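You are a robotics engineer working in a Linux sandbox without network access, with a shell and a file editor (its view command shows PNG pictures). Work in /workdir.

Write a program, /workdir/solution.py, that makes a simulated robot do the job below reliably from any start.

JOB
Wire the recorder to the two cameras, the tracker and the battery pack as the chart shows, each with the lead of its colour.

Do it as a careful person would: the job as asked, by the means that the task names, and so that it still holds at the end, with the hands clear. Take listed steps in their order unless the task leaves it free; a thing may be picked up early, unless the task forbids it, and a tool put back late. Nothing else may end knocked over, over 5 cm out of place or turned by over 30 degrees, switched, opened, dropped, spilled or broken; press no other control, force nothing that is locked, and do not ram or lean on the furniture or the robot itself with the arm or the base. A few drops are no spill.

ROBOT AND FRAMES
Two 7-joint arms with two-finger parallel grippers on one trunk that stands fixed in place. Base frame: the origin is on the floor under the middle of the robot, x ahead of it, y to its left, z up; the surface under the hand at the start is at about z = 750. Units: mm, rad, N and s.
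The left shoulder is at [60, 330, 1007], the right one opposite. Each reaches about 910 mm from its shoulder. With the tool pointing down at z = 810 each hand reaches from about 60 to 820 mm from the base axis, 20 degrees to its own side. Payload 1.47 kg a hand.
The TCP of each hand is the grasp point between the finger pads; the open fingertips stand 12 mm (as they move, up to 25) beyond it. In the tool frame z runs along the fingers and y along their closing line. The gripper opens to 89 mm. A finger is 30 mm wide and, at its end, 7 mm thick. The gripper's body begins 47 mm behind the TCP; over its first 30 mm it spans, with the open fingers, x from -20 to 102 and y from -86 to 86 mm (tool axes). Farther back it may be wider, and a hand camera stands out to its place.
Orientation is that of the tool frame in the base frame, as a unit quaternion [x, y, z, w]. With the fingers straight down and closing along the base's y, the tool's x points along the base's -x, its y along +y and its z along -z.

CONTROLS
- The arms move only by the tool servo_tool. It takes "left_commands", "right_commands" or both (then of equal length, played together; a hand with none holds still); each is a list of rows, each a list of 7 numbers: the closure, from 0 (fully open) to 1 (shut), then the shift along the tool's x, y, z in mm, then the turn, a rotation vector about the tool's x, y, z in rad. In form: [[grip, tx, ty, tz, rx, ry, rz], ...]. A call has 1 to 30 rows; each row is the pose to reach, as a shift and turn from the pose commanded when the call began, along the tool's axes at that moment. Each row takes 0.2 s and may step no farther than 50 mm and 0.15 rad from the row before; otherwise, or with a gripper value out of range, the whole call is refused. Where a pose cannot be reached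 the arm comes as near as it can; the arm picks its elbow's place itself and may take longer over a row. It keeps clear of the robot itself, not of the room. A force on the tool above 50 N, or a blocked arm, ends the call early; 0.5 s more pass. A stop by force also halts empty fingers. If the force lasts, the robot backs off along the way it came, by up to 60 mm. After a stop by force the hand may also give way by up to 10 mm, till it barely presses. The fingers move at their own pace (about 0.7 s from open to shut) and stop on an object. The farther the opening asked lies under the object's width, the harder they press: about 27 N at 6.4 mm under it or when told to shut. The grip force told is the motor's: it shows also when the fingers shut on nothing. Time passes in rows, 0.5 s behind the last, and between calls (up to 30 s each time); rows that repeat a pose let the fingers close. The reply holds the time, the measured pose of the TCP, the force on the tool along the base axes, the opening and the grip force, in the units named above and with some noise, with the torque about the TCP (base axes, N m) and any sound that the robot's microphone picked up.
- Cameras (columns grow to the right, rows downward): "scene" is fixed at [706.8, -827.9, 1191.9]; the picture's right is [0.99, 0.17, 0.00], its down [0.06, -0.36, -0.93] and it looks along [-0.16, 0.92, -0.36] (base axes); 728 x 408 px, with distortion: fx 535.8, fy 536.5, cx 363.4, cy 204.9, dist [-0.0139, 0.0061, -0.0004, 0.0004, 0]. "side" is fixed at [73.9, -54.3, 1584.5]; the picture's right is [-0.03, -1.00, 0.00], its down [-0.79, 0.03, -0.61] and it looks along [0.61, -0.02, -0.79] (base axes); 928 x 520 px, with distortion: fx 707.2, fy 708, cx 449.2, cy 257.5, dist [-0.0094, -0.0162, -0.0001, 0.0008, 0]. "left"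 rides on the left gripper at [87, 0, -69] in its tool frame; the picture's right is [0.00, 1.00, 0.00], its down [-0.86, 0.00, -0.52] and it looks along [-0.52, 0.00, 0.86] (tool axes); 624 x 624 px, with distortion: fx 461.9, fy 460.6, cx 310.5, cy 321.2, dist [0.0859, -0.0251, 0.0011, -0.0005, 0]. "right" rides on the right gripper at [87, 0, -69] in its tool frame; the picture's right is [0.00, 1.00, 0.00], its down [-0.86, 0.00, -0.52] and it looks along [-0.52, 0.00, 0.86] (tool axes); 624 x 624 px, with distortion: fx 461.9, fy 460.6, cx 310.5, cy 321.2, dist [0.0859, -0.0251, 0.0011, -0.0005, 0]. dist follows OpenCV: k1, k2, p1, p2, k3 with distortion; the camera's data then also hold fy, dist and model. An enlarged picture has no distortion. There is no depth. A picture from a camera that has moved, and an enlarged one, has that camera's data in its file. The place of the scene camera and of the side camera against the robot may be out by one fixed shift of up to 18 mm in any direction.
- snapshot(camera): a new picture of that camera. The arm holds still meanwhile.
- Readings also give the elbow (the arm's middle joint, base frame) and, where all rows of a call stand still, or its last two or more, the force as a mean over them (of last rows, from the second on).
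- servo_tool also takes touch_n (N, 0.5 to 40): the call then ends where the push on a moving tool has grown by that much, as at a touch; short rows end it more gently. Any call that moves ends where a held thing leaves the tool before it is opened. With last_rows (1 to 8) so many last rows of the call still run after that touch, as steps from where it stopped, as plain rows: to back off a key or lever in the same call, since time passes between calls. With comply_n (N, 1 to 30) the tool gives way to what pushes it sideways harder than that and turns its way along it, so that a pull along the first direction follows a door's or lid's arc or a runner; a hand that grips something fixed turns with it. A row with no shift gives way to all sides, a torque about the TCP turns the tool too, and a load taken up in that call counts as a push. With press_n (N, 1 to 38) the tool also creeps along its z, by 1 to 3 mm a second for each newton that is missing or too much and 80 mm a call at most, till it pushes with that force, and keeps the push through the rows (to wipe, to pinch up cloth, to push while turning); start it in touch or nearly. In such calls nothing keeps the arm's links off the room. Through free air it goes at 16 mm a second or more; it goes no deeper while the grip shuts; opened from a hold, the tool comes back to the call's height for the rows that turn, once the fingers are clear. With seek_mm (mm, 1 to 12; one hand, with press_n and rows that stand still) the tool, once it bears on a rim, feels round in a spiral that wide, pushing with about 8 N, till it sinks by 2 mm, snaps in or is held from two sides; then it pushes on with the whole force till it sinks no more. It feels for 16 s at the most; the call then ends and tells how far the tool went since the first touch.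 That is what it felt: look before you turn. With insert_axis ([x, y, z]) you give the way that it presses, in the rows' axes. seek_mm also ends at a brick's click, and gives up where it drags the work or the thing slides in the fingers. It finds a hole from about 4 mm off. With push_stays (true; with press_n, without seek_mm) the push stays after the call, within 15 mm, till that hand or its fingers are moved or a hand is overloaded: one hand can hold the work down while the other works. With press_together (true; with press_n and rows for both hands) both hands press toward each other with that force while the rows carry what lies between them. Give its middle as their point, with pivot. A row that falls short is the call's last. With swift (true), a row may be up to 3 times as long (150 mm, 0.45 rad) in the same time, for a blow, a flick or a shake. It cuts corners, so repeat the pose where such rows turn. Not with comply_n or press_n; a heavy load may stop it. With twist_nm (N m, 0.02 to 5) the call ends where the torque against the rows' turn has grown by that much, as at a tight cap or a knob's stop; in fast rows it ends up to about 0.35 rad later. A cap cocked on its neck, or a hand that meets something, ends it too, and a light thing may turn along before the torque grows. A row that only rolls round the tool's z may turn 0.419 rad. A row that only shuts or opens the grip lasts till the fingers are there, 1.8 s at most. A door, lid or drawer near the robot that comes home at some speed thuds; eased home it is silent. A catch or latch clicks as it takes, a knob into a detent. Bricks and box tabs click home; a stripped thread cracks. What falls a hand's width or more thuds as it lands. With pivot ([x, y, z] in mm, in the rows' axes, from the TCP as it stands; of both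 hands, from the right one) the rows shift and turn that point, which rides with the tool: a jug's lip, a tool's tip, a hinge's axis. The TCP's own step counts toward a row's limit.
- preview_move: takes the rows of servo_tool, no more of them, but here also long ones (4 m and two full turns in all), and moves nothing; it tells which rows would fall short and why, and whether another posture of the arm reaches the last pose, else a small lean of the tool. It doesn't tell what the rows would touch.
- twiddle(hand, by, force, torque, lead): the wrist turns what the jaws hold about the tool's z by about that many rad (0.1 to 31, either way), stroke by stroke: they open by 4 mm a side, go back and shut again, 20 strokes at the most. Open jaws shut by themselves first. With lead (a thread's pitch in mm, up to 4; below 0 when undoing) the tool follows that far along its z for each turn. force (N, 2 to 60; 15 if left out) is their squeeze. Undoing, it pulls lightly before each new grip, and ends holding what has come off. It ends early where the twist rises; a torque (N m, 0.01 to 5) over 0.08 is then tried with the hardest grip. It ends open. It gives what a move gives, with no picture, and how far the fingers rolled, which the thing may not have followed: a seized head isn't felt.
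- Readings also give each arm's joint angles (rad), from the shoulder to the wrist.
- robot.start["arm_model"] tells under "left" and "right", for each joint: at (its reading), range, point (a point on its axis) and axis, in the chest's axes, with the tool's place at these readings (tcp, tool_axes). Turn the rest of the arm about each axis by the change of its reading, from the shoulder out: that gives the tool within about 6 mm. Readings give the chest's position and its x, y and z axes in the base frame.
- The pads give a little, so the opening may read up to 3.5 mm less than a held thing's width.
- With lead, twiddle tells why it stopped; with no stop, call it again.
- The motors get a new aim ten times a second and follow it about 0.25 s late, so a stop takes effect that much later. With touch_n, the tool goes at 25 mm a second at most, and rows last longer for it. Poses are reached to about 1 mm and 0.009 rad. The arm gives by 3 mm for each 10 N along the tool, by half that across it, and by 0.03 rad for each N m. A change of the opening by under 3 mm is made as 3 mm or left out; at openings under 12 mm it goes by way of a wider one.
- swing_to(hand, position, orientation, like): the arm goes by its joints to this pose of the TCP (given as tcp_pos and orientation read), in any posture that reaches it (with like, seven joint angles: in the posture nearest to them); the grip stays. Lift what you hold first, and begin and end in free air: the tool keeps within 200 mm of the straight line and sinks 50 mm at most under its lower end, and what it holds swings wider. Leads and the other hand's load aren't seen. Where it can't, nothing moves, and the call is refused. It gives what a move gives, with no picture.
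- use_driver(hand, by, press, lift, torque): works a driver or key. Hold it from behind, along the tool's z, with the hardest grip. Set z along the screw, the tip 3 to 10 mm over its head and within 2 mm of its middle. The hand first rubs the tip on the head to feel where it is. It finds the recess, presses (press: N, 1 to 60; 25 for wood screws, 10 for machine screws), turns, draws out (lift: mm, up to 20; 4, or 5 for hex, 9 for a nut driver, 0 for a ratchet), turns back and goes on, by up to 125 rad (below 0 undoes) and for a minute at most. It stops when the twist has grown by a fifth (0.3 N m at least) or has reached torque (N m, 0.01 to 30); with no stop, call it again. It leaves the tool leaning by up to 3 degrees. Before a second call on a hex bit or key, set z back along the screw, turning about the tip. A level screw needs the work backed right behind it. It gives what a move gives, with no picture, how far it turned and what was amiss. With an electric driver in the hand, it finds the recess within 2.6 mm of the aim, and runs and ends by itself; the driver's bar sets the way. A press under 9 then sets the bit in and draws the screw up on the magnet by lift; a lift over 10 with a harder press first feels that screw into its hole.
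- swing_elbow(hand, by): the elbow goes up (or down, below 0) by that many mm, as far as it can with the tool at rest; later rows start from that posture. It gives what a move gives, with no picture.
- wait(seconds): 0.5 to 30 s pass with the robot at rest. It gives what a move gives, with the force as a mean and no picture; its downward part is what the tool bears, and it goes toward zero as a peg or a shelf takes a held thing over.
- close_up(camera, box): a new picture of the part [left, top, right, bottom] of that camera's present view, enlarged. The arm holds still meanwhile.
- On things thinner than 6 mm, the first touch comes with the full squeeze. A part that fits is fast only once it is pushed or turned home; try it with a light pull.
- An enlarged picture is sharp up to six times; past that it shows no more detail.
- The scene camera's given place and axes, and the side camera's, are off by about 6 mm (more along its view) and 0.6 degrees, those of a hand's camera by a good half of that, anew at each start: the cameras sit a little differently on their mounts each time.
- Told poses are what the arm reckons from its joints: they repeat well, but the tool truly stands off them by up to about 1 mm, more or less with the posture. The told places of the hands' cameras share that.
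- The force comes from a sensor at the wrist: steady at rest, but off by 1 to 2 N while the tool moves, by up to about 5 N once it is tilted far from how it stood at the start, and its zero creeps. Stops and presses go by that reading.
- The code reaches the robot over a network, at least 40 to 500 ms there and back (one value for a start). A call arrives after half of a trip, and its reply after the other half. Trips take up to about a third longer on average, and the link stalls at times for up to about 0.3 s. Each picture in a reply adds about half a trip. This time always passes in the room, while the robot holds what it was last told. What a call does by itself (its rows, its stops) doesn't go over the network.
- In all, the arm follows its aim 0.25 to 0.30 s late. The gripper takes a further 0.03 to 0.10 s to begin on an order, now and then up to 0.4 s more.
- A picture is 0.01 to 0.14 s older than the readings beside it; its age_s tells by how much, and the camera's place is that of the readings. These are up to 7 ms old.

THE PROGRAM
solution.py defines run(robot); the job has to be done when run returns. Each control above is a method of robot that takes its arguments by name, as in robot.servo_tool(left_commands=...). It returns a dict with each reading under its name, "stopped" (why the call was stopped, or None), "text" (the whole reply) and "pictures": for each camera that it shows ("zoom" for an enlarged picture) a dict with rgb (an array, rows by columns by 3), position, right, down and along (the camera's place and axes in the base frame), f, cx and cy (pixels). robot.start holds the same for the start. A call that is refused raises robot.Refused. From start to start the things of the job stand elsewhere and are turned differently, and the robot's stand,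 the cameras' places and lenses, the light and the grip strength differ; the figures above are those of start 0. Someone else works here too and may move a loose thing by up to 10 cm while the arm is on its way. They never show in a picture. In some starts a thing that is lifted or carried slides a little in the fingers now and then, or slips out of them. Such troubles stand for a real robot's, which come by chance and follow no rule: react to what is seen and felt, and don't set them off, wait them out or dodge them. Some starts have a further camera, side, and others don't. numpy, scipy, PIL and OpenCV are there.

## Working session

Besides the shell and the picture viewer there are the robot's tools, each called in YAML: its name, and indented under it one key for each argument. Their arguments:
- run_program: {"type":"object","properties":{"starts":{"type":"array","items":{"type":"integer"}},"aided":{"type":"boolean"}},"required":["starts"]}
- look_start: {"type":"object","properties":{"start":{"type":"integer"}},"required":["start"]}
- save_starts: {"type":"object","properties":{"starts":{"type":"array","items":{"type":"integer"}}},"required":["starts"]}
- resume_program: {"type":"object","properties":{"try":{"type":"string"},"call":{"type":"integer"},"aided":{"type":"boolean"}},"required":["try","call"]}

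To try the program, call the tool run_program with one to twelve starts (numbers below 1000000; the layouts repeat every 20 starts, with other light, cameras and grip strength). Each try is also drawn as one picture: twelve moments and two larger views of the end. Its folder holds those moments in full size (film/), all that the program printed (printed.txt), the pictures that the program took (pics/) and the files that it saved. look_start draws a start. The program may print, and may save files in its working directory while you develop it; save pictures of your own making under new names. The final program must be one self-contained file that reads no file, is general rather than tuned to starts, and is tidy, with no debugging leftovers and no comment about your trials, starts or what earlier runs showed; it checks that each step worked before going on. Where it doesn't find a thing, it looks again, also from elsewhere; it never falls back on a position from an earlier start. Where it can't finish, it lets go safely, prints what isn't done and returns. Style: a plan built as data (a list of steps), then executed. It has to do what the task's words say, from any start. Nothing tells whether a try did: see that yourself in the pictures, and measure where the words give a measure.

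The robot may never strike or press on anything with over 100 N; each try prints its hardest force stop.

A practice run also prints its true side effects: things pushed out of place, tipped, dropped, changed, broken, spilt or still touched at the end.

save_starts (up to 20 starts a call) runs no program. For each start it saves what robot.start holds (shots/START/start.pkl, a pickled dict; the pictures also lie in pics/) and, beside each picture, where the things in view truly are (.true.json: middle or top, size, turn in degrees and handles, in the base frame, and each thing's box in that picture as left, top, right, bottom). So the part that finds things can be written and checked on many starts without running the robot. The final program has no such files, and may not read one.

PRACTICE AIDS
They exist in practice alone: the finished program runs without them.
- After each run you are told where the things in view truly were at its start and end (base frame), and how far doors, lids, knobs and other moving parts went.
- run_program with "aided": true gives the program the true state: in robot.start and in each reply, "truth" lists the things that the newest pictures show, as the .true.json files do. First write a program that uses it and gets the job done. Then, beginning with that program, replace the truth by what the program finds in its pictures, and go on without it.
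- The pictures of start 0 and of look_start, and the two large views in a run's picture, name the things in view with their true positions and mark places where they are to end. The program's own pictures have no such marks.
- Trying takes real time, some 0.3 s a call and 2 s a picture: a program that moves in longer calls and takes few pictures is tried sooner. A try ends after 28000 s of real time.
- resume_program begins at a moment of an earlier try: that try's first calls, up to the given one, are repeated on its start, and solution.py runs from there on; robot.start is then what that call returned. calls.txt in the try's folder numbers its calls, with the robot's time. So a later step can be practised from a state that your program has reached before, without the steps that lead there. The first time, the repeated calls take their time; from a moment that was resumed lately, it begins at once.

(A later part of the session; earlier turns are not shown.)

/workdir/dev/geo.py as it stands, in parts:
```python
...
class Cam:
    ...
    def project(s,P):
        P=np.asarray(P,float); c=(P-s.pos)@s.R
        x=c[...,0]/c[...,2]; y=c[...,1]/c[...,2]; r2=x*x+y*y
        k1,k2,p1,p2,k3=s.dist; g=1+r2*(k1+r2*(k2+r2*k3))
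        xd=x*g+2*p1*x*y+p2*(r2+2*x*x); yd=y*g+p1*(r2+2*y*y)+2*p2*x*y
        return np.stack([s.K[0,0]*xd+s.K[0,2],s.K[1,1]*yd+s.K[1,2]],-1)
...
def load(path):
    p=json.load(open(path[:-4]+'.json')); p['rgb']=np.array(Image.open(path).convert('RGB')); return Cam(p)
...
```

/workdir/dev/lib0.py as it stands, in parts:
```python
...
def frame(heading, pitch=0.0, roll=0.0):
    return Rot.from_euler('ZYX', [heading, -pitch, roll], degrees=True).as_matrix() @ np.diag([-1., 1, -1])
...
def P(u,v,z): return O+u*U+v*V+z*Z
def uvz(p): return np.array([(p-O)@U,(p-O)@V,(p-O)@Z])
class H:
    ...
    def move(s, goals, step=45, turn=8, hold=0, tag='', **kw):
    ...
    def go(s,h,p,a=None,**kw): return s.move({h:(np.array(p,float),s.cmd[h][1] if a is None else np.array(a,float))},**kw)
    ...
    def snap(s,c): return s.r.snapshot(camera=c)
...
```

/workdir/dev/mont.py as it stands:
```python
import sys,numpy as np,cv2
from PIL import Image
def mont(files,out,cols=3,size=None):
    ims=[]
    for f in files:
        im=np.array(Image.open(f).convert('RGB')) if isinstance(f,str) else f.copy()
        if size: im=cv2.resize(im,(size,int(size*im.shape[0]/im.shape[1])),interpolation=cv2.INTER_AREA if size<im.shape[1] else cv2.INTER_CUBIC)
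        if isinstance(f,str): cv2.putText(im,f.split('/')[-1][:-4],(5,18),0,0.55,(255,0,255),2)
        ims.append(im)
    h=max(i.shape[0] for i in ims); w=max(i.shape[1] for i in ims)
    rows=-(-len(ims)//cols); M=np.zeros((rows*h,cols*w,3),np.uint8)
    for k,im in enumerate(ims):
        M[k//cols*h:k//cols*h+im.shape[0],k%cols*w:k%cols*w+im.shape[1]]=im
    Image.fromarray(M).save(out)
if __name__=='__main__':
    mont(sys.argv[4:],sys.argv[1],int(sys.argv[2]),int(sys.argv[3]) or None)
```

run_program:
  starts: [0]

```text
start 0: the program ran to its end; ended at 73 s after 57 calls; force stops 0; side effects: none; picture: runs/003_start0/film.png
truly, at the start (base frame, mm): yellow lead middle [623.0, 4.0, 753.0]; yellow plug middle [783.0, -101.0, 757.0], turned -126.0 degrees; yellow plug middle [462.0, 110.0, 757.0], turned 57.0 degrees; red lead middle [638.0, -93.0, 752.0]; red plug middle [488.0, 25.0, 755.0], turned 52.0 degrees; red plug middle [787.0, -209.0, 755.0], turned -128.0 degrees; blue lead middle [725.0, 32.0, 752.0]; blue plug middle [857.0, -106.0, 755.0], turned -136.0 degrees; blue plug middle [594.0, 168.0, 755.0], turned 44.0 degrees; green lead middle [695.0, -26.0, 752.0]; green plug middle [563.0, 111.0, 756.0], turned 44.0 degrees; green plug middle [829.0, -161.0, 756.0], turned -132.0 degrees; wiring chart middle [792.0, 158.0, 883.0], turned -44.0 degrees
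truly, at the end (base frame, mm): yellow lead middle [623.0, 4.0, 753.0]; yellow plug middle [783.0, -101.0, 757.0], turned -126.0 degrees; yellow plug middle [462.0, 110.0, 757.0], turned 57.0 degrees; red lead middle [638.0, -93.0, 752.0]; red plug middle [488.0, 25.0, 755.0], turned 52.0 degrees; red plug middle [787.0, -209.0, 755.0], turned -128.0 degrees; blue lead middle [725.0, 32.0, 752.0]; blue plug middle [857.0, -106.0, 755.0], turned -136.0 degrees; blue plug middle [594.0, 168.0, 755.0], turned 44.0 degrees; green lead middle [695.0, -26.0, 752.0]; green plug middle [563.0, 111.0, 756.0], turned 44.0 degrees; green plug middle [829.0, -161.0, 756.0], turned -132.0 degrees; shipping label middle [877.0, -340.0, 825.0], turned -45.0 degrees; label feeder middle [895.0, -321.0, 787.0], turned -45.0 degrees; return carton left bottom flap middle [905.0, -594.0, 759.0], turned to 0.0 degrees (shut 90.0, open 0.0)
truly, parts that move: return carton left bottom flap turns from 90 (shut) to 0 (open) degrees: 0 at the start, 0 to 0 on the way, 0 at the end; return carton left top flap turns from 90 (shut) to 0 (open) degrees: 0 at the start, 0 to 0 on the way, 0 at the end
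r uvz [399.79 -59.4  200.6 ] err [-0.2  0.6  0.6] ang [134.82  -0.11  -0.04] F [-0.07  0.35  0.1 ] w 88.8 0.0 q [ 0.82  0.62 -1.03  1.55  0.55  1.29  0.5 ] None
56.9 jaws 0 l uvz [-97.01 129.68 269.3 ] err [ 0.07 -0.07  0.  ] ang [ 0.   -0.11  0.  ] F [-0.21 -0.07  0.1 ] w 0.0 19.8 q [ 1.14 -0.38 -0.66  2.18 -0.24  1.27 -2.55] None
59.4  l uvz [150.47 -99.98 100.3 ] err [0.47 0.01 0.3 ] ang [45.03  0.04  0.11] F [0.   0.42 0.4 ] w 0.0 19.2 q [ 1.26  0.64 -0.45  1.55  0.31  1.02 -1.63] None
60.5  l uvz [149.69 -99.91  34.6 ] err [-0.3   0.08 -0.4 ] ang [45.03 -0.11  0.04] F [-0.07 -0.07  0.  ] w 0.0 20.2 q [ 1.25  0.74 -0.43  1.59  0.37  0.89 -1.67] None
63.8  l uvz [ 149.69 -100.05   24.1 ] err [-0.3  -0.06  9.1 ] ang [44.92 -0.15 -0.06] F [0.14 0.28 0.6 ] w 0.0 19.4 q [ 1.24  0.76 -0.42  1.59  0.38  0.87 -1.68] stopped in row 13 (left hand): the force on the tool changed by as much as was asked; the commanded pose now lies on the row's line, as far along as the tool got
     stopped in row 13 (left hand): the force on the tool changed by as much as was asked; the commanded pose now lies on the row's line, as far along as the tool got
65.4 wait l uvz [ 149.76 -100.13   24.1 ] err [ 0.07 -0.07  0.  ] ang [44.92 -0.15 -0.06] F [0.07 0.21 0.3 ] w 0.0 19.9 q [ 1.24  0.76 -0.42  1.59  0.38  0.87 -1.68] None
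66.2  l uvz [ 149.34 -100.13   34.6 ] err [-0.35 -0.07  0.5 ] ang [45.03 -0.26 -0.02] F [ 0.   -0.14 -0.2 ] w 0.0 19.6 q [ 1.25  0.74 -0.42  1.59  0.37  0.89 -1.67] None
67.4 jaws 24 l uvz [ 149.34 -100.13   34.4 ] err [-0.35 -0.07  0.3 ] ang [44.92 -0.26 -0.02] F [ 0.07 -0.07 -0.2 ] w 24.0 0.1 q [ 1.25  0.74 -0.42  1.59  0.37  0.89 -1.67] None
70.3  l uvz [ 149.27 -100.48   25.  ] err [-0.73 -0.48 10.  ] ang [44.92 -0.11  0.04] F [ 0.21 -0.07  0.7 ] w 24.0 0.0 q [ 1.24  0.75 -0.41  1.6   0.37  0.87 -1.67] stopped in row 11 (left hand): the force on the tool changed by as much as was asked; the commanded pose now lies on the row's line, as far along as the tool got
     stopped in row 11 (left hand): the force on the tool changed by as much as was asked; the commanded pose now lies on the row's line, as far along as the tool got
71.9 wait l uvz [149.76 -99.98  25.  ] err [0.49 0.49 0.  ] ang [44.92 -0.11  0.04] F [-0.14 -0.14  0.5 ] w 24.0 0.1 q [ 1.24  0.76 -0.41  1.59  0.37  0.87 -1.67] None
72.9  l uvz [149.27 -99.77  74.9 ] err [ 0.    0.71 -0.1 ] ang [44.92 -0.11  0.04] F [-0.14  0.28 -0.2 ] w 24.0 0.0 q [ 1.25  0.67 -0.43  1.58  0.32  0.96 -1.64] None
```

```bash
cd /workdir; cut -c1-175 runs/003_start0/printed.txt | head -42; python3 dev/mont.py v/a.png 5 370 $(ls runs/003_start0/pics/*zoom.png) $(ls runs/003_start0/pics/*right.png | grep -v 000_)
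```

```text
6.6  r uvz [ 440.03 -178.26  257.8 ] err [ 0.3   0.08 -0.24] ang [123.38   0.2    0.11] F [ 0.21 -0.07  0.  ] w 88.8 0.1 q [ 0.85  0.43 -1.22  1.67  0.41  1.34  0.55] None
7.9  r uvz [ 463.36 -181.51  249.4 ] err [ 0.92 -0.49 -0.6 ] ang [99.9   0.03  0.32] F [ 0.14  0.28 -0.2 ] w 88.8 0.1 q [ 0.77  0.56 -1.25  1.6   0.54  1.38  0.86] None
9.0 wait r uvz [ 462.3  -180.88  249.6 ] err [-0.14  0.14 -0.4 ] ang [100.14   0.01   0.16] F [-0.07  0.49  0.2 ] w 88.8 0.0 q [ 0.78  0.56 -1.25  1.6   0.53  1.38  0.86] None
10.6 wait r uvz [ 462.3  -180.88  249.6 ] err [-0.14  0.14 -0.4 ] ang [100.14   0.01   0.16] F [0.   0.42 0.1 ] w 88.8 0.0 q [ 0.78  0.56 -1.25  1.6   0.53  1.38  0.86] None
11.4 jaws 89 r uvz [ 462.3  -180.88  249.6 ] err [-0.14  0.14 -0.4 ] ang [100.14   0.01   0.16] F [0.   0.42 0.  ] w 88.8 0.0 q [ 0.78  0.56 -1.25  1.6   0.53  1.38  0.86] Non
13.1 jaws 40 r uvz [ 462.3  -180.88  249.6 ] err [-0.14  0.14 -0.4 ] ang [100.14   0.01   0.16] F [0.07 0.35 0.1 ] w 40.0 0.0 q [ 0.78  0.56 -1.25  1.6   0.53  1.38  0.86] Non
14.8 jaws 24 r uvz [ 462.3  -180.88  249.6 ] err [-0.14  0.14 -0.4 ] ang [100.14   0.01   0.16] F [0.   0.42 0.1 ] w 24.0 0.1 q [ 0.78  0.56 -1.25  1.6   0.53  1.38  0.86] Non
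16.0 jaws 14 r uvz [ 462.3  -180.88  249.6 ] err [-0.14  0.14 -0.4 ] ang [100.14   0.01   0.16] F [0.14 0.42 0.  ] w 14.1 0.0 q [ 0.78  0.56 -1.25  1.6   0.53  1.38  0.86] Non
17.3 jaws 0 r uvz [ 462.3  -180.88  249.6 ] err [-0.14  0.14 -0.4 ] ang [100.14   0.01   0.16] F [0.   0.42 0.1 ] w 0.0 20.4 q [ 0.78  0.56 -1.25  1.6   0.53  1.38  0.86] None
18.4  r uvz [ 462.3  -180.88  249.6 ] err [-0.44  0.14 -0.7 ] ang [100.14   0.01   0.16] F [-0.07  0.49  0.2 ] w 0.0 20.2 q [ 0.78  0.56 -1.25  1.6   0.53  1.38  0.86] None
19.2  r uvz [ 463.15 -181.72  250.8 ] err [ 0.11 -0.71  0.2 ] ang [100.14   0.01   0.16] F [-0.07  0.35 -0.1 ] w 0.0 20.6 q [ 0.77  0.56 -1.25  1.6   0.53  1.38  0.86] None
20.0  r uvz [ 463.43 -180.88  250.4 ] err [ 0.09  0.14 -0.5 ] ang [100.14   0.01   0.16] F [-0.14  0.42  0.  ] w 0.0 20.4 q [ 0.77  0.56 -1.25  1.59  0.54  1.39  0.86] None
20.8  r uvz [ 463.43 -180.88  250.6 ] err [-0.21  0.14 -0.6 ] ang [100.14   0.01   0.16] F [-0.21  0.49  0.  ] w 0.0 20.4 q [ 0.77  0.56 -1.25  1.59  0.54  1.39  0.86] None
21.6  r uvz [ 463.43 -180.88  250.6 ] err [ 0.09  0.14 -0.3 ] ang [100.14   0.01   0.16] F [-0.14  0.42  0.  ] w 0.0 20.8 q [ 0.77  0.56 -1.25  1.59  0.54  1.39  0.86] None
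22.5  r uvz [ 463.43 -180.88  250.6 ] err [0.39 0.14 0.  ] ang [100.14   0.01   0.16] F [-0.14  0.42 -0.1 ] w 0.0 20.6 q [ 0.77  0.56 -1.25  1.59  0.54  1.39  0.86] None
23.3  r uvz [ 463.29 -181.16  250.4 ] err [ 0.55 -0.14  0.1 ] ang [100.14   0.01   0.16] F [ 0.21  0.35 -0.3 ] w 0.0 20.3 q [ 0.77  0.56 -1.25  1.6   0.53  1.38  0.86] None
24.1  r uvz [ 463.15 -180.73  250.2 ] err [0.71 0.28 0.2 ] ang [100.14   0.01   0.16] F [ 0.07  0.49 -0.1 ] w 0.0 20.7 q [ 0.77  0.56 -1.25  1.6   0.53  1.38  0.86] None
25.3  r uvz [ 463.15 -180.73  250.3 ] err [-0.29  0.28 -0.7 ] ang [100.14   0.01   0.16] F [-0.    0.57 -0.2 ] w 0.0 20.3 q [ 0.77  0.56 -1.25  1.6   0.53  1.38  0.86] None
26.6  r uvz [ 464.49 -180.66  251.6 ] err [ 0.05  0.35 -0.4 ] ang [100.14   0.01   0.16] F [0.07 0.21 0.1 ] w 0.0 20.3 q [ 0.76  0.56 -1.24  1.59  0.54  1.39  0.86] None
27.8  r uvz [ 463.22 -180.95  250.6 ] err [-0.22  0.07 -0.4 ] ang [100.14   0.01   0.16] F [ 0.21  0.35 -0.1 ] w 0.0 21.0 q [ 0.77  0.56 -1.25  1.59  0.53  1.38  0.86] None
29.0  r uvz [ 462.3  -180.31  249.9 ] err [-0.14  0.71 -0.1 ] ang [100.14   0.01   0.16] F [ 0.    0.42 -0.1 ] w 0.0 20.3 q [ 0.78  0.56 -1.25  1.6   0.53  1.38  0.86] None
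30.6 wait r uvz [ 462.3  -180.31  249.9 ] err [-0.14  0.71 -0.1 ] ang [100.14   0.01   0.16] F [ 0.07  0.35 -0.1 ] w 0.0 20.6 q [ 0.78  0.56 -1.25  1.6   0.53  1.38  0.86] Non
34.4  r uvz [365.43 -60.1  149.8 ] err [ 0.44 -0.1  -0.2 ] ang [-134.97    0.11   -0.04] F [0.21 0.49 0.2 ] w 0.0 20.3 q [ 0.72  0.46 -0.73  1.76  0.34  1.06 -0.92] None
35.5  r uvz [364.86 -35.21  80.1 ] err [-0.13 -0.21  0.1 ] ang [-135.08    0.26    0.02] F [ 0.28  0.28 -0.2 ] w 0.0 20.7 q [ 0.69  0.63 -0.68  1.73  0.47  0.95 -0.96] None
36.7  r uvz [444.98 -35.14  79.3 ] err [-0.01 -0.14 -0.7 ] ang [-135.08    0.11   -0.04] F [ 0.   0.  -0.2] w 0.0 20.9 q [ 0.48  0.79 -0.63  1.45  0.5   1.07 -1.03] None
37.9  r uvz [399.37 -60.1  109.8 ] err [-0.62 -0.1  -0.2 ] ang [-135.23   -0.      0.  ] F [0.57 0.57 0.2 ] w 0.0 20.9 q [ 0.61  0.59 -0.68  1.7   0.42  1.01 -1.  ] None
39.3 jaws 89 r uvz [399.44 -60.17 109.6 ] err [-0.55 -0.18 -0.4 ] ang [-135.23    0.11   -0.04] F [ 0.49  0.49 -0.1 ] w 88.8 0.0 q [ 0.61  0.59 -0.68  1.69  0.42  1.01 -1.  ] 
44.5  r uvz [399.87 -60.32 110.1 ] err [-0.13 -0.32  0.1 ] ang [44.67 -0.11  0.04] F [-0.07  0.49  0.2 ] w 88.8 0.1 q [ 0.93  0.91 -1.21  1.65  0.89  1.24  1.89] None
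47.7  r uvz [400.01 -59.75 150.1 ] err [0.01 0.25 0.1 ] ang [135.33  -0.04   0.11] F [0.   0.42 0.1 ] w 88.8 0.0 q [ 0.83  0.68 -1.01  1.63  0.61  1.18  0.46] None
49.3  r uvz [330.36 110.02 119.9 ] err [ 0.36  0.03 -0.1 ] ang [134.97  -0.24   0.27] F [-0.07  0.21  0.  ] w 88.8 0.0 q [ 0.7   1.02 -0.83  1.    0.69  1.36  0.8 ] None
50.8  r uvz [329.86 110.1  120.2 ] err [-0.13  0.1   0.2 ] ang [134.98 -19.68  -0.05] F [-0.07 -0.07 -0.2 ] w 88.8 0.0 q [ 1.02  1.01 -1.02  1.32  0.59  1.03  0.87] None
52.9  r uvz [449.08 111.23 121.  ] err [-0.91  1.23  1.  ] ang [134.98 -19.68  -0.05] F [ 0.49 -0.07  0.  ] w 88.8 0.0 q [ 0.61  1.18 -0.92  0.85  0.59  1.16  0.81] None
55.5  r uvz [399.79 -59.4  200.6 ] err [-0.2  0.6  0.6] ang [134.82  -0.11  -0.04] F [-0.07  0.35  0.1 ] w 88.8 0.0 q [ 0.82  0.62 -1.03  1.55  0.55  1.29  0.5 ] None
56.9 jaws 0 l uvz [-97.01 129.68 269.3 ] err [ 0.07 -0.07  0.  ] ang [ 0.   -0.11  0.  ] F [-0.21 -0.07  0.1 ] w 0.0 19.8 q [ 1.14 -0.38 -0.66  2.18 -0.24  1.27 -2.55] None
59.4  l uvz [150.47 -99.98 100.3 ] err [0.47 0.01 0.3 ] ang [45.03  0.04  0.11] F [0.   0.42 0.4 ] w 0.0 19.2 q [ 1.26  0.64 -0.45  1.55  0.31  1.02 -1.63] None
60.5  l uvz [149.69 -99.91  34.6 ] err [-0.3   0.08 -0.4 ] ang [45.03 -0.11  0.04] F [-0.07 -0.07  0.  ] w 0.0 20.2 q [ 1.25  0.74 -0.43  1.59  0.37  0.89 -1.67] None
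63.8  l uvz [ 149.69 -100.05   24.1 ] err [-0.3  -0.06  9.1 ] ang [44.92 -0.15 -0.06] F [0.14 0.28 0.6 ] w 0.0 19.4 q [ 1.24  0.76 -0.42  1.59  0.38  0.87 -1.68] stopped in ro
     stopped in row 13 (left hand): the force on the tool changed by as much as was asked; the commanded pose now lies on the row's line, as far along as the tool got
65.4 wait l uvz [ 149.76 -100.13   24.1 ] err [ 0.07 -0.07  0.  ] ang [44.92 -0.15 -0.06] F [0.07 0.21 0.3 ] w 0.0 19.9 q [ 1.24  0.76 -0.42  1.59  0.38  0.87 -1.68] None
66.2  l uvz [ 149.34 -100.13   34.6 ] err [-0.35 -0.07  0.5 ] ang [45.03 -0.26 -0.02] F [ 0.   -0.14 -0.2 ] w 0.0 19.6 q [ 1.25  0.74 -0.42  1.59  0.37  0.89 -1.67] None
67.4 jaws 24 l uvz [ 149.34 -100.13   34.4 ] err [-0.35 -0.07  0.3 ] ang [44.92 -0.26 -0.02] F [ 0.07 -0.07 -0.2 ] w 24.0 0.1 q [ 1.25  0.74 -0.42  1.59  0.37  0.89 -1.67] Non
70.3  l uvz [ 149.27 -100.48   25.  ] err [-0.73 -0.48 10.  ] ang [44.92 -0.11  0.04] F [ 0.21 -0.07  0.7 ] w 24.0 0.0 q [ 1.24  0.75 -0.41  1.6   0.37  0.87 -1.67] stopped in
```

View /workdir/v/a.png

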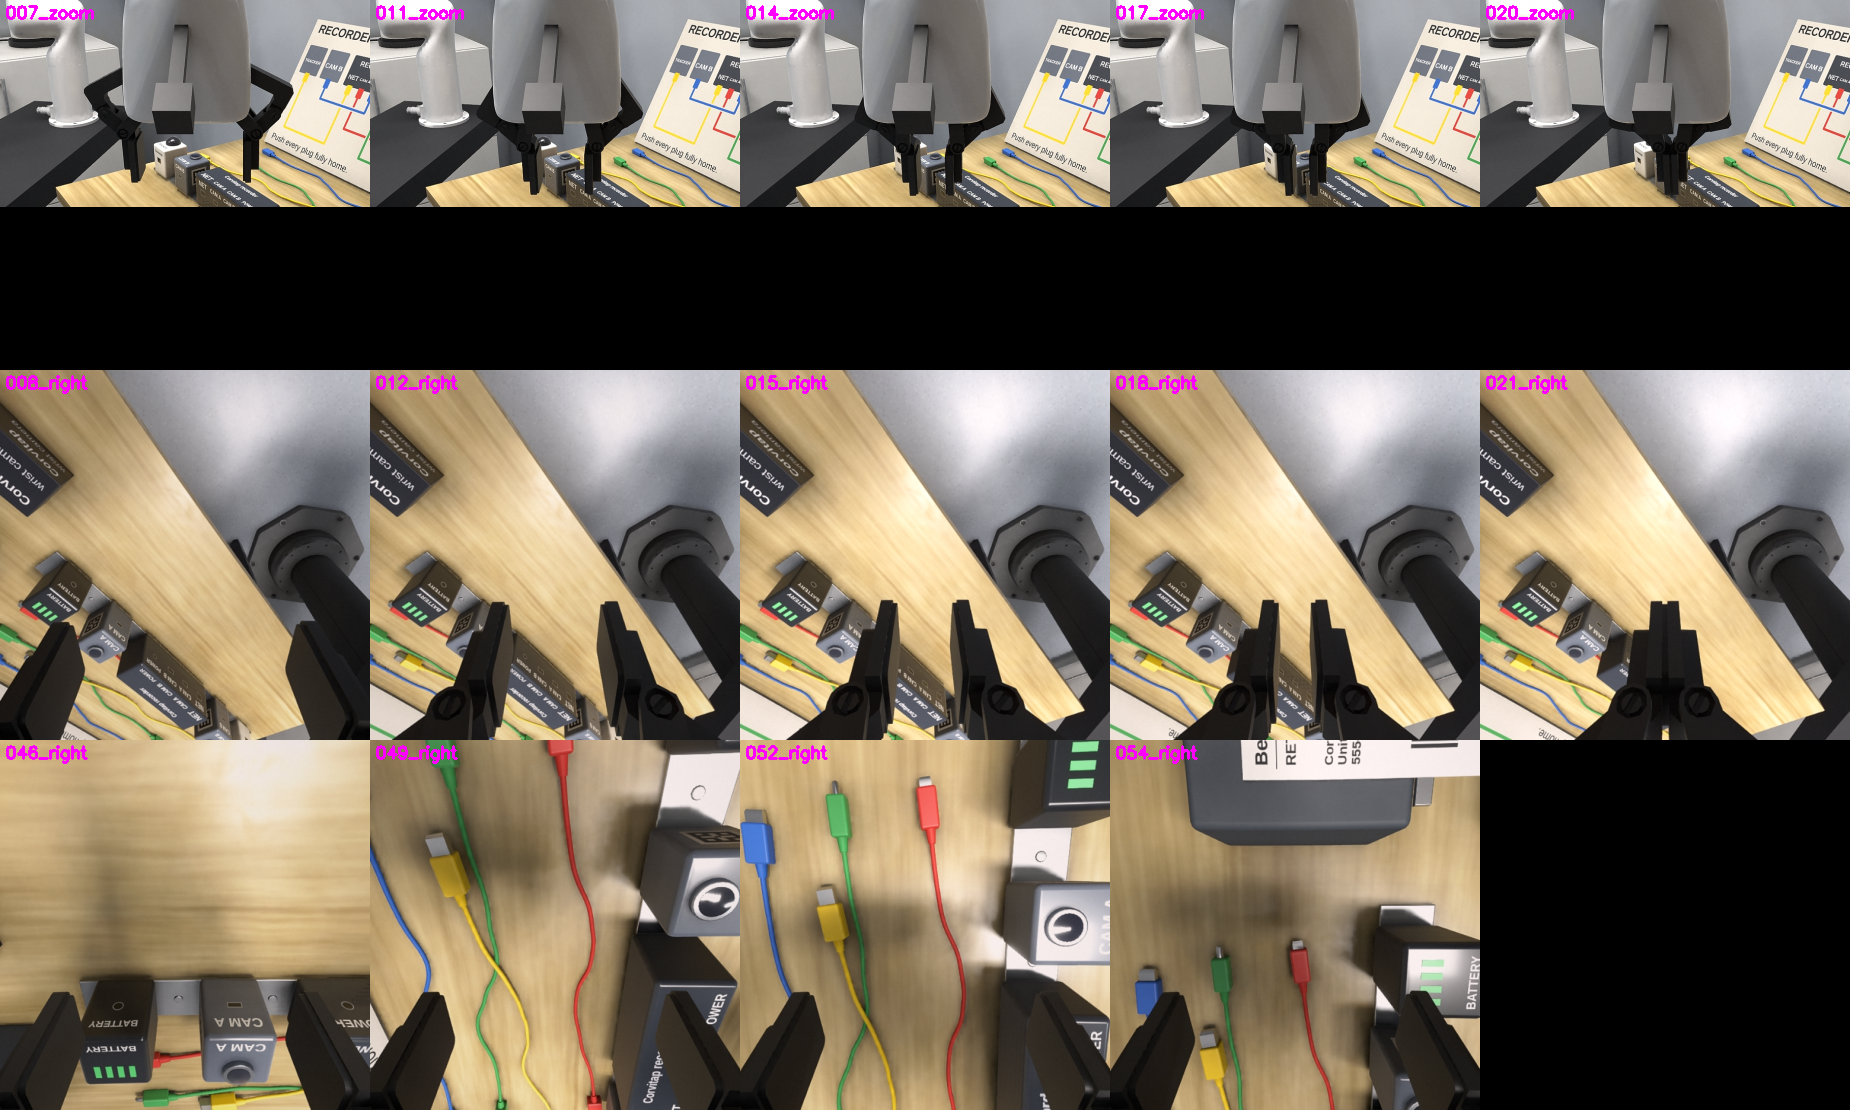

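```bash
cd /workdir/dev; cat > m3.py <<'EOF'
from geo import *
from lib0 import *
from mont import mont
d='../runs/003_start0/pics/'
p=P(462.3,-180.88,249.6); R=frame(100.14)
Y,Zz=np.meshgrid(np.arange(-100,100,1/3),np.arange(-120,40,1/3))
ims=[]
for n in ['007','011','014','017','020']:
    c=load(d+n+'_zoom.png'); px=c.project(p+Y[...,None]*R[:,1]+Zz[...,None]*R[:,2]).astype(np.float32)
    im=cv2.remap(c.rgb,px[...,0],px[...,1],cv2.INTER_CUBIC); im=(255*(im/255)**.6).astype(np.uint8)
    for k in range(-100,100,10): cv2.line(im,((k+100)*3,0),((k+100)*3,480),(255,0,0) if k%50==0 else (0,160,160),1)
    for k in range(-120,40,10): cv2.line(im,(0,(k+120)*3),(600,(k+120)*3),(255,0,0) if k%50==0 else (0,160,160),1)
    ims.append(im)
mont(ims,'../v/a.png',3)
EOF
python3 m3.py
```

```text
(no output)
```

View /workdir/v/a.png

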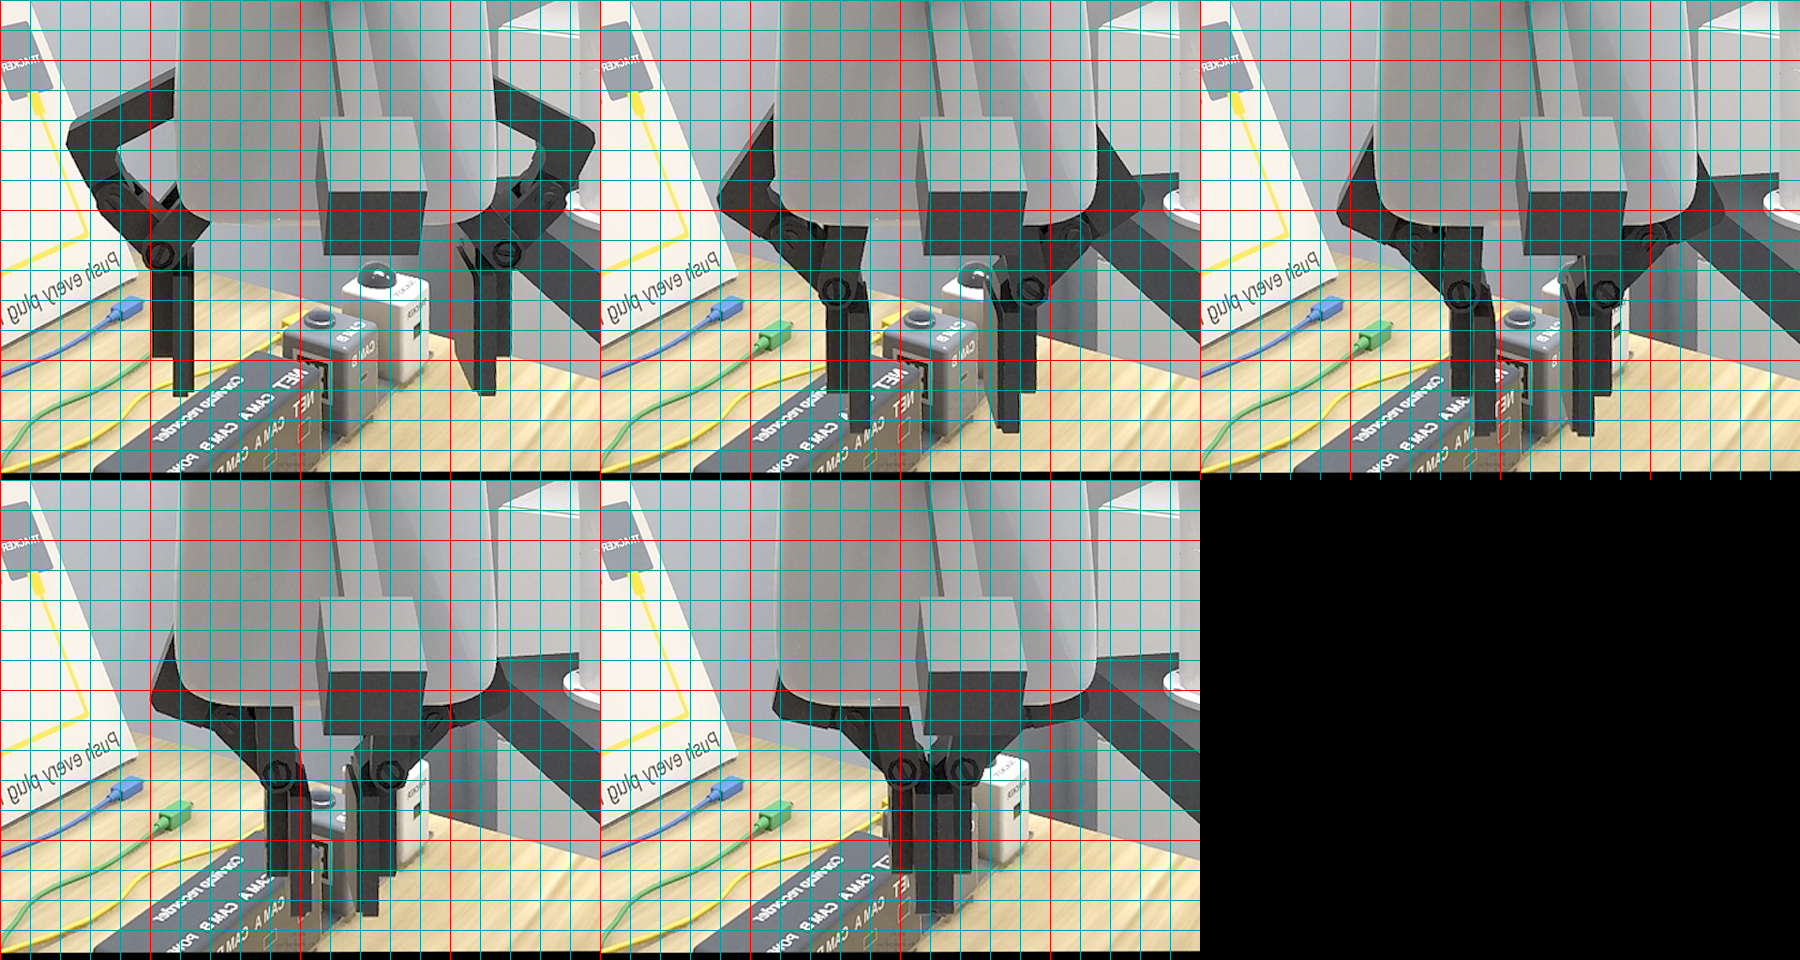

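```bash
cd /workdir; cat dev/lib0.py > solution.py; cat >> solution.py <<'EOF'
def zoom(h,hand,p,half):
    c=h.r.snapshot(camera=hand)['pictures'][hand]
    d=p-c['position']; x=c['cx']+c['f']*(d@c['right'])/(d@c['along']); y=c['cy']+c['f']*(d@c['down'])/(d@c['along'])
    h.r.close_up(camera=hand,box=[int(x-half),int(y-half),int(x+half),int(y+half)])
def run(robot):
    h = H(robot)
    h.move({'right':(P(400,-60,200),[-315,0,0]),'left':(P(40,-60,200),[45,0,0])})
    for du,v,z,a in [(0,-60,110,0),(-60,-60,100,-25),(60,-60,100,25),(0,-30,130,60),(0,-20,130,-50)]:
        h.move({'right':(P(400+du,v,z),[-315-a*(a<0)*1+0*a if False else -315+abs(a),0,0]),'left':(P(40+du,v,z),[45+a,0,0])},hold=1)
        h.snap('left'); h.snap('right')
    h.move({'right':(P(450,-60,150),[-315,0,0]),'left':(P(185,-60,110),[45,0,0])},hold=1)
    h.snap('left')
    h.move({'right':(P(450,-60,150),[-315,0,0]),'left':(P(245,-60,110),[45,0,-10])},hold=1)
    h.snap('left')
    h.move({'right':(P(400,-60,150),[-315,0,0]),'left':(P(-50,0,150),[135,0,0])})
    h.go('right',P(205,-60,110),hold=1); h.snap('right')
    h.go('right',P(380,-60,150),[-225,0,0])
    h.go('left',P(40,70,90),[135,-30,0],hold=1)
    zoom(h,'left',P(62,62,6),110)
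    h.go('left',P(-30,110,90),[135,-30,0],hold=1)
    zoom(h,'left',P(-17,103,6),110)
    h.go('left',P(30,175,70),[135,-30,0],hold=1)
    zoom(h,'left',P(54,175,6),110)
    h.go('left',P(15,225,70),[135,-30,0],hold=1)
    zoom(h,'left',P(35,238,6),110)
    h.go('left',P(30,175,120),[135,0,0])
    h.go('left',P(35,205,70),[45,0,0],hold=1)
    zoom(h,'left',P(35,238,6),110)
    zoom(h,'left',P(54,175,6),110)
    h.go('left',P(-17,150,90),[225,10,0],hold=1)
    zoom(h,'left',P(-17,103,6),110)
    h.go('left',P(-17,150,150),[135,0,0],hold=1)
EOF
```

```text
(no output)
```

run_program:
  starts: [0]

```text
start 0: the program ran to its end; ended at 55 s after 47 calls; force stops 0; side effects: none; picture: runs/004_start0/film.png
truly, at the start (base frame, mm): yellow lead middle [623.0, 4.0, 753.0]; yellow plug middle [783.0, -101.0, 757.0], turned -126.0 degrees; yellow plug middle [462.0, 110.0, 757.0], turned 57.0 degrees; red lead middle [638.0, -93.0, 752.0]; red plug middle [488.0, 25.0, 755.0], turned 52.0 degrees; red plug middle [787.0, -209.0, 755.0], turned -128.0 degrees; blue lead middle [725.0, 32.0, 752.0]; blue plug middle [857.0, -106.0, 755.0], turned -136.0 degrees; blue plug middle [594.0, 168.0, 755.0], turned 44.0 degrees; green lead middle [695.0, -26.0, 752.0]; green plug middle [563.0, 111.0, 756.0], turned 44.0 degrees; green plug middle [829.0, -161.0, 756.0], turned -132.0 degrees; wiring chart middle [792.0, 158.0, 883.0], turned -44.0 degrees
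truly, at the end (base frame, mm): yellow lead middle [623.0, 4.0, 753.0]; yellow plug middle [783.0, -101.0, 757.0], turned -126.0 degrees; yellow plug middle [462.0, 110.0, 757.0], turned 57.0 degrees; red lead middle [638.0, -93.0, 752.0]; red plug middle [488.0, 25.0, 755.0], turned 52.0 degrees; red plug middle [787.0, -209.0, 755.0], turned -128.0 degrees; blue lead middle [725.0, 32.0, 752.0]; blue plug middle [857.0, -106.0, 755.0], turned -136.0 degrees; blue plug middle [594.0, 168.0, 755.0], turned 44.0 degrees; green lead middle [695.0, -26.0, 752.0]; green plug middle [563.0, 111.0, 756.0], turned 44.0 degrees; green plug middle [829.0, -161.0, 756.0], turned -132.0 degrees; shipping label middle [877.0, -340.0, 825.0], turned -45.0 degrees; label feeder middle [895.0, -321.0, 787.0], turned -45.0 degrees; wiring chart middle [792.0, 158.0, 883.0], turned -44.0 degrees; return carton left bottom flap middle [905.0, -594.0, 759.0], turned to 0.0 degrees (shut 90.0, open 0.0)
truly, parts that move: return carton left bottom flap turns from 90 (shut) to 0 (open) degrees: 0 at the start, 0 to 0 on the way, 0 at the end; return carton left top flap turns from 90 (shut) to 0 (open) degrees: 0 at the start, 0 to 0 on the way, 0 at the end
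 ] err [-0.23 -0.18 -0.3 ] ang [45.13  0.06 -0.15] F [-0.49  0.07  0.1 ] w 88.8 0.1 q [ 1.14  0.74 -0.44  1.36  0.32  1.11 -1.69] None
25.0  r uvz [450.21 -60.17 150.  ] err [ 0.22 -0.18  0.  ] ang [45.03  0.12 -0.3 ] F [-0.07  0.49 -0.2 ] w 88.8 0.0 q [ 0.74  0.9  -1.16  1.43  0.83  1.34  1.9 ] None
25.0  l uvz [244.94 -60.24 109.4 ] err [-0.06 -0.25 -0.6 ] ang [44.93 -0.18 -9.73] F [-0.07 -0.07  0.2 ] w 88.8 0.0 q [ 1.12  0.84 -0.44  1.23  0.39  0.97 -1.71] None
28.4  r uvz [400.08 -60.81 149.9 ] err [ 0.08 -0.81 -0.1 ] ang [45.03  0.12 -0.3 ] F [-0.14  0.57  0.  ] w 88.8 0.0 q [ 0.93  0.82 -1.22  1.62  0.8   1.28  1.93] None
28.4  l uvz [-50.63  -0.14 149.5 ] err [-0.63 -0.14 -0.5 ] ang [134.97  -0.15   0.06] F [-0.49  0.07  0.1 ] w 88.8 0.1 q [ 1.71 -0.21 -0.96  2.38 -0.22  0.9   0.11] None
30.2  r uvz [205.27 -60.17 110.1 ] err [ 0.28 -0.18  0.1 ] ang [45.03  0.11 -0.04] F [-0.07  0.07  0.1 ] w 88.8 0.1 q [ 1.64  0.73 -1.44  2.12  0.85  1.09  2.12] None
33.4  r uvz [379.43 -59.68 149.5 ] err [-0.56  0.32 -0.5 ] ang [135.08  -0.11  -0.04] F [-0.07  0.49 -0.2 ] w 88.8 0.1 q [ 0.88  0.62 -1.    1.7   0.57  1.14  0.5 ] None
35.3  l uvz [40.09 69.79 89.9 ] err [ 0.09 -0.21 -0.1 ] ang [134.65 -30.    -0.09] F [-0.28  0.    0.  ] w 88.8 0.1 q [ 1.38  0.22 -0.69  2.39  1.27  0.17 -1.27] None
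36.8  l uvz [-30.19 109.95  89.7 ] err [-0.19 -0.04 -0.3 ] ang [134.82 -29.98  -0.05] F [-0.42  0.14  0.  ] w 88.8 0.1 q [ 1.3   0.01 -0.72  2.58  1.26  0.11 -1.43] None
38.5  l uvz [ 29.7  174.65  69.7 ] err [-0.3  -0.34 -0.3 ] ang [134.7  -29.97  -0.08] F [-0.28  0.    0.1 ] w 88.8 0.1 q [ 1.12  0.35 -0.71  2.28  1.4   0.38 -1.58] None
40.0  l uvz [ 15.13 224.72  69.9 ] err [ 0.13 -0.28 -0.1 ] ang [134.7  -29.97  -0.08] F [-0.    0.14  0.1 ] w 88.8 0.1 q [ 1.01  0.38 -0.74  2.24  1.38  0.47 -1.65] None
41.9  l uvz [ 29.63 174.72 119.9 ] err [-0.37 -0.27 -0.1 ] ang [134.97  -0.11  -0.04] F [-0.07 -0.35 -0.5 ] w 88.8 0.0 q [ 1.31  0.52 -1.03  1.93  0.53  0.99 -0.76] None
45.1  l uvz [ 35.43 204.71  69.4 ] err [ 0.43 -0.29 -0.6 ] ang [44.77 -0.12  0.3 ] F [-0.28  0.14  0.4 ] w 88.8 0.1 q [ 0.93  0.52 -0.64  1.9   0.41  0.85 -2.29] None
51.3  l uvz [-17.04 149.27  89.8 ] err [-0.04 -0.73 -0.2 ] ang [-135.      9.89   -0.12] F [-0.28 -0.14  0.3 ] w 88.8 0.0 q [ 1.48  0.67 -1.28  2.06  0.88  1.17  0.53] None
55.0  l uvz [-16.76 149.83 149.8 ] err [ 0.24 -0.16 -0.2 ] ang [134.82  -0.06  -0.15] F [ 0.   -0.14  0.  ] w 88.8 0.1 q [ 1.65  0.32 -1.32  2.12  0.38  0.97 -0.66] None
```

```bash
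cd /workdir; ls runs/004_start0/pics/*.png | xargs -n1 basename | tr '\n' ' '; python3 dev/mont.py v/a.png 4 460 $(ls runs/004_start0/pics/*zoom.png)
```

```text
000_left.png 000_right.png 000_scene.png 000_side.png 005_left.png 006_right.png 009_left.png 010_right.png 012_left.png 013_right.png 015_left.png 016_right.png 019_left.png 020_right.png 022_left.png 024_left.png 028_right.png 032_left.png 033_zoom.png 035_left.png 036_zoom.png 038_left.png 039_zoom.png 041_left.png 042_zoom.png 046_left.png 047_zoom.png 048_left.png 049_zoom.png 052_left.png 053_zoom.png 
```

View /workdir/v/a.png

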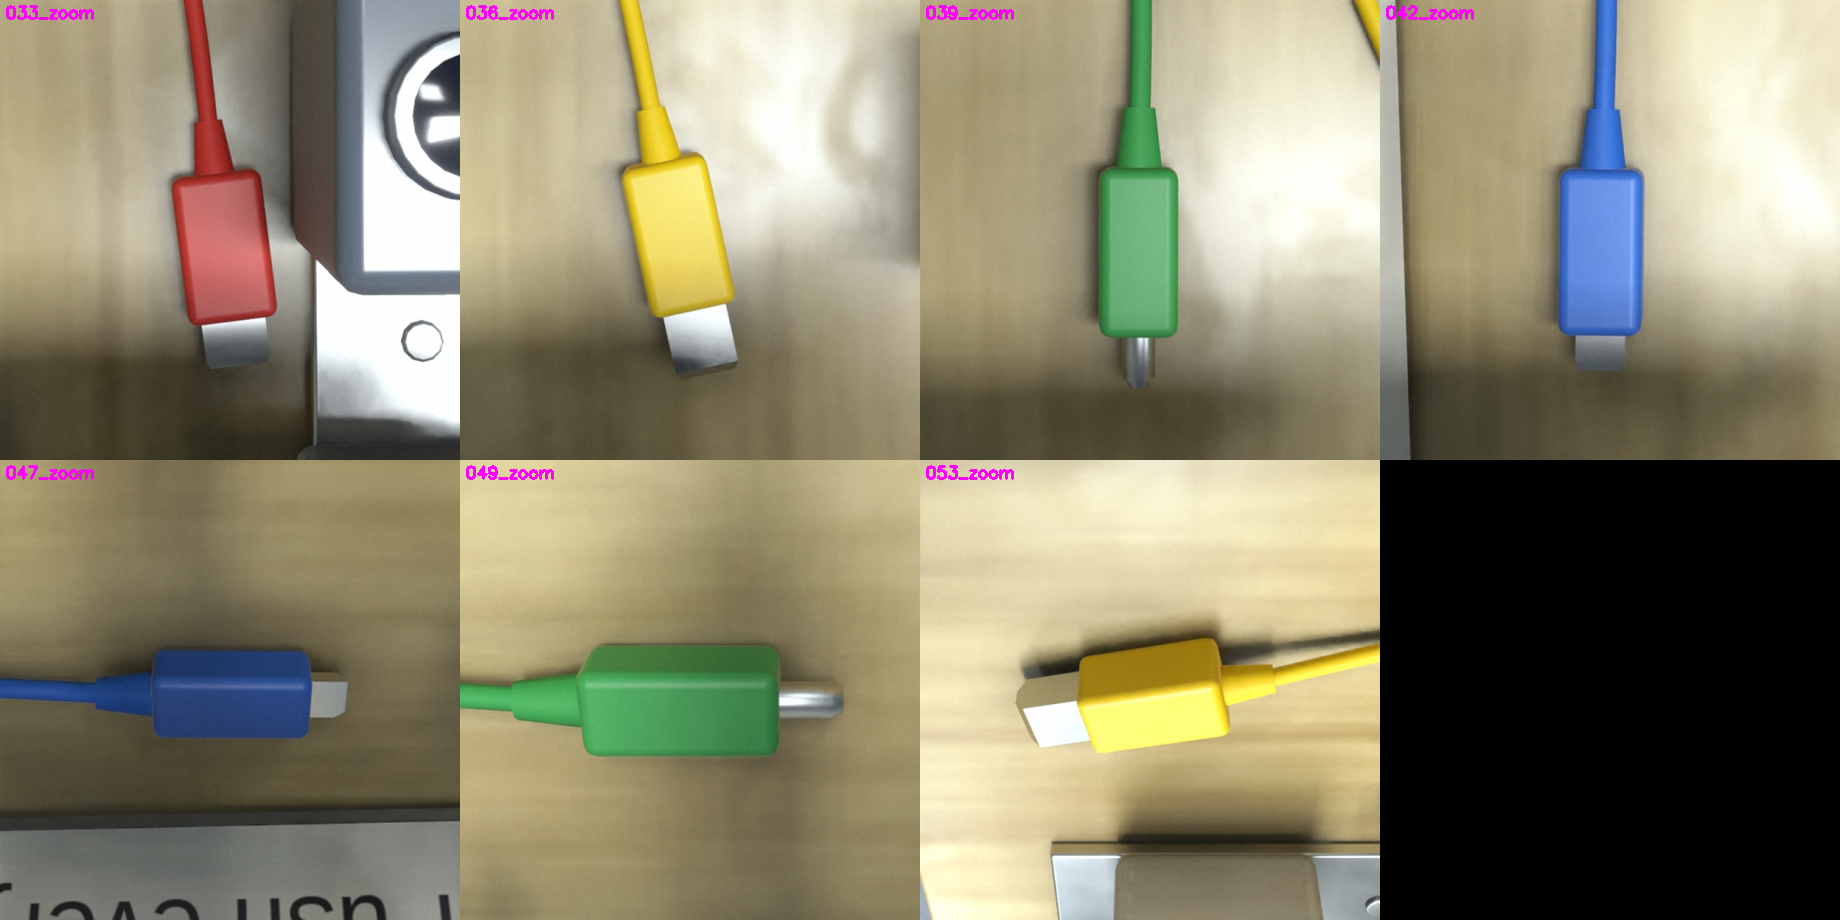

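```bash
cd /workdir/dev; cat > m4.py <<'EOF'
from geo import *
from lib0 import *
from mont import mont
from scipy.optimize import least_squares
import re
SU=np.array([0,85,165,205,245,285,365,445.]); KIND=['net','c','net','a','a','dc','c','dc']
HOLE={'net':(12.8,9.0),'a':(13.0,5.5),'c':(9.3,3.6),'dc':(6.4,6.4)}
S=6
def template(kind,face):
    w,h=HOLE[kind]; X,Y=np.meshgrid(np.arange(-(w/2+3)*S//1,(w/2+3)*S//1+1)/S,np.arange(-(h/2+3)*S//1,(h/2+3)*S//1+1)/S)
    X-=X.mean(); Y-=Y.mean()
    d=np.hypot(X,Y)-w/2 if kind=='dc' else np.maximum(abs(X)-w/2,abs(Y)-h/2)
    t=np.clip(d*S+.5,0,1)-(1-face)*np.clip((d-.75)*S+.5,0,1)
    return cv2.GaussianBlur(t.astype(np.float32),(0,0),.3*S)
def detect(c,p,u,kind,face,rad=7):
    t=template(kind,face); hy,hx=[(n-1)/2+rad*S for n in t.shape]
    A,B=np.meshgrid(np.arange(-hx,hx+1)/S,np.arange(hy,-hy-1,-1)/S)
    px=c.project(p+A[...,None]*u+B[...,None]*Z).astype(np.float32)
    if px.min()<0 or px.max()>623: return None
    im=cv2.remap(c.rgb,px[...,0],px[...,1],cv2.INTER_CUBIC)
    r=cv2.matchTemplate(im.astype(np.float32).mean(2),t,cv2.TM_CCOEFF_NORMED)
    j,i=np.unravel_index(r.argmax(),r.shape)
    if min(i,j)==0 or max(i,j)>=2*rad*S: return None
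    di=(r[j,i-1]-r[j,i+1])/2/(r[j,i-1]-2*r[j,i]+r[j,i+1]); dj=(r[j-1,i]-r[j+1,i])/2/(r[j-1,i]-2*r[j,i]+r[j+1,i])
    q=p+((i+di)/S-rad)*u-((j+dj)/S-rad)*Z
    return c.project(q),r.max(),im,q
FACE=[1,.45,.2,.2,.2,.2,.45,.15]
if __name__=='__main__':
    obs=[];ims=[]
    for f in sorted(glob.glob('../runs/00[24]_start0/pics/*_left.png')+glob.glob('../runs/00[234]_start0/pics/*_right.png')):
        c=load(f); hand=f.split('_')[-1][:-4]
        for k in range(8):
            p=P(SU[k],0,35); d=c.pos-p
            if d@V<0.35*np.linalg.norm(d) and -d@V>0.35*np.linalg.norm(d) and np.linalg.norm(d)<300:
                r=detect(c,p,U,KIND[k],FACE[k])
                if r is None: continue
                print(f[8:],k,round(r[1],2),uvz(r[3]))
                if r[1]>.7: obs.append((c,hand,k,r[0])); 
                im=r[2].copy(); cv2.putText(im,'%.2f'%r[1],(2,12),0,.4,(255,0,0)); ims.append(im)
    mont(ims,'../v/a.png',9)
    import copy
    def model(x):
        res=[]
        for c,hand,k,px in obs:
            m=x[24:30] if hand=='left' else x[30:36]
            c2=copy.copy(c); c2.pos=c.pos+c.R@m[:3]; c2.R=c.R@Rot.from_rotvec(m[3:]/1000).as_matrix()
            res.append((c2.project(P(SU[k],0,35)+x[3*k]*U+x[3*k+1]*V+x[3*k+2]*Z)-px)/.5)
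        return np.r_[np.ravel(res),x[24:27]/3,x[27:30]/6,x[30:33]/3,x[33:36]/6]
    s=least_squares(model,np.zeros(36),loss='soft_l1')
    print(s.x[:24].reshape(8,3)); print(s.x[24:].reshape(2,6)); print(np.sqrt(np.diag(np.linalg.inv(s.jac.T@s.jac))))
    print(s.fun[:-12].reshape(-1,2).T*.5)
EOF
python3 m4.py | tail -32
```

```text
004_start0/pics/019_left.png 1 0.66 [88.81 -0.   32.65]
004_start0/pics/020_right.png 6 0.92 [360.92   0.    38.45]
004_start0/pics/020_right.png 7 0.91 [444.17   0.    39.35]
004_start0/pics/022_left.png 1 0.26 [84.29 -0.   35.99]
004_start0/pics/022_left.png 2 0.96 [165.67   0.    36.19]
004_start0/pics/022_left.png 3 0.95 [206.12   0.    36.31]
004_start0/pics/022_left.png 4 0.94 [246.43  -0.    36.4 ]
004_start0/pics/022_left.png 5 0.1 [290.04  -0.    34.79]
004_start0/pics/024_left.png 2 0.2 [168.47   0.    31.96]
004_start0/pics/024_left.png 3 0.95 [204.92   0.    36.64]
004_start0/pics/024_left.png 4 0.94 [245.35   0.    36.75]
004_start0/pics/024_left.png 5 0.95 [285.66   0.    36.85]
004_start0/pics/024_left.png 6 0.43 [365.97   0.    37.23]
004_start0/pics/028_right.png 2 0.93 [163.81   0.    38.71]
004_start0/pics/028_right.png 3 0.96 [202.72   0.    38.98]
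004_start0/pics/028_right.png 4 0.92 [241.49  -0.    39.32]
004_start0/pics/028_right.png 5 0.57 [280.2   -0.    39.68]
[[-1.03 -1.29 -0.7 ]
 [-1.02 -1.05 -0.87]
 [-0.9  -1.72 -0.35]
 [-0.88 -1.21 -0.66]
 [-0.75 -1.16 -0.62]
 [-0.73 -1.48 -0.25]
 [-0.85 -1.54 -0.35]
 [ 4.02 -2.01  0.28]]
[[  2.37  -1.99   3.05  -1.65  -3.2    0.97]
 [  1.74  -4.95  -3.4    1.56 -12.51   7.98]]
[0.23 0.28 0.66 0.24 0.26 0.68 0.21 0.57 0.69 0.22 0.46 0.71 0.23 0.33 0.71 0.24 0.38 0.68 0.22 0.31 0.7  0.27 0.45 0.86 0.62 0.82 0.62 2.72 2.93 1.68 1.27 1.09 0.77 4.88 6.25 1.99]
[[-0.28 -0.5  -0.06 -1.2  -0.19 -0.39  0.83  0.6   0.32  0.23  0.1  -0.23  0.12  0.26  0.35  0.29  0.45 -0.49 -0.16  0.1   0.01  0.05 -0.05  0.27  0.28 -0.06 -0.31 -0.14  0.8   0.28 -0.01 -0.19
   0.33  0.26 -0.08 -0.05 -0.26 -0.58 -0.43 -0.51 -0.25]
 [ 0.15  0.07  0.09  0.03  0.25 -0.09 -0.57 -0.63 -0.17  0.17  0.39 -0.24 -0.02  0.22 -0.05  0.79  0.97 -0.31 -0.95 -0.05  0.14 -0.14 -0.09  0.12 -0.17 -0.33 -0.01  0.63 -0.45 -0.19 -0.74 -0.03
   0.22  0.32  0.34  0.18  0.11  0.   -0.15  0.08  0.06]]
```

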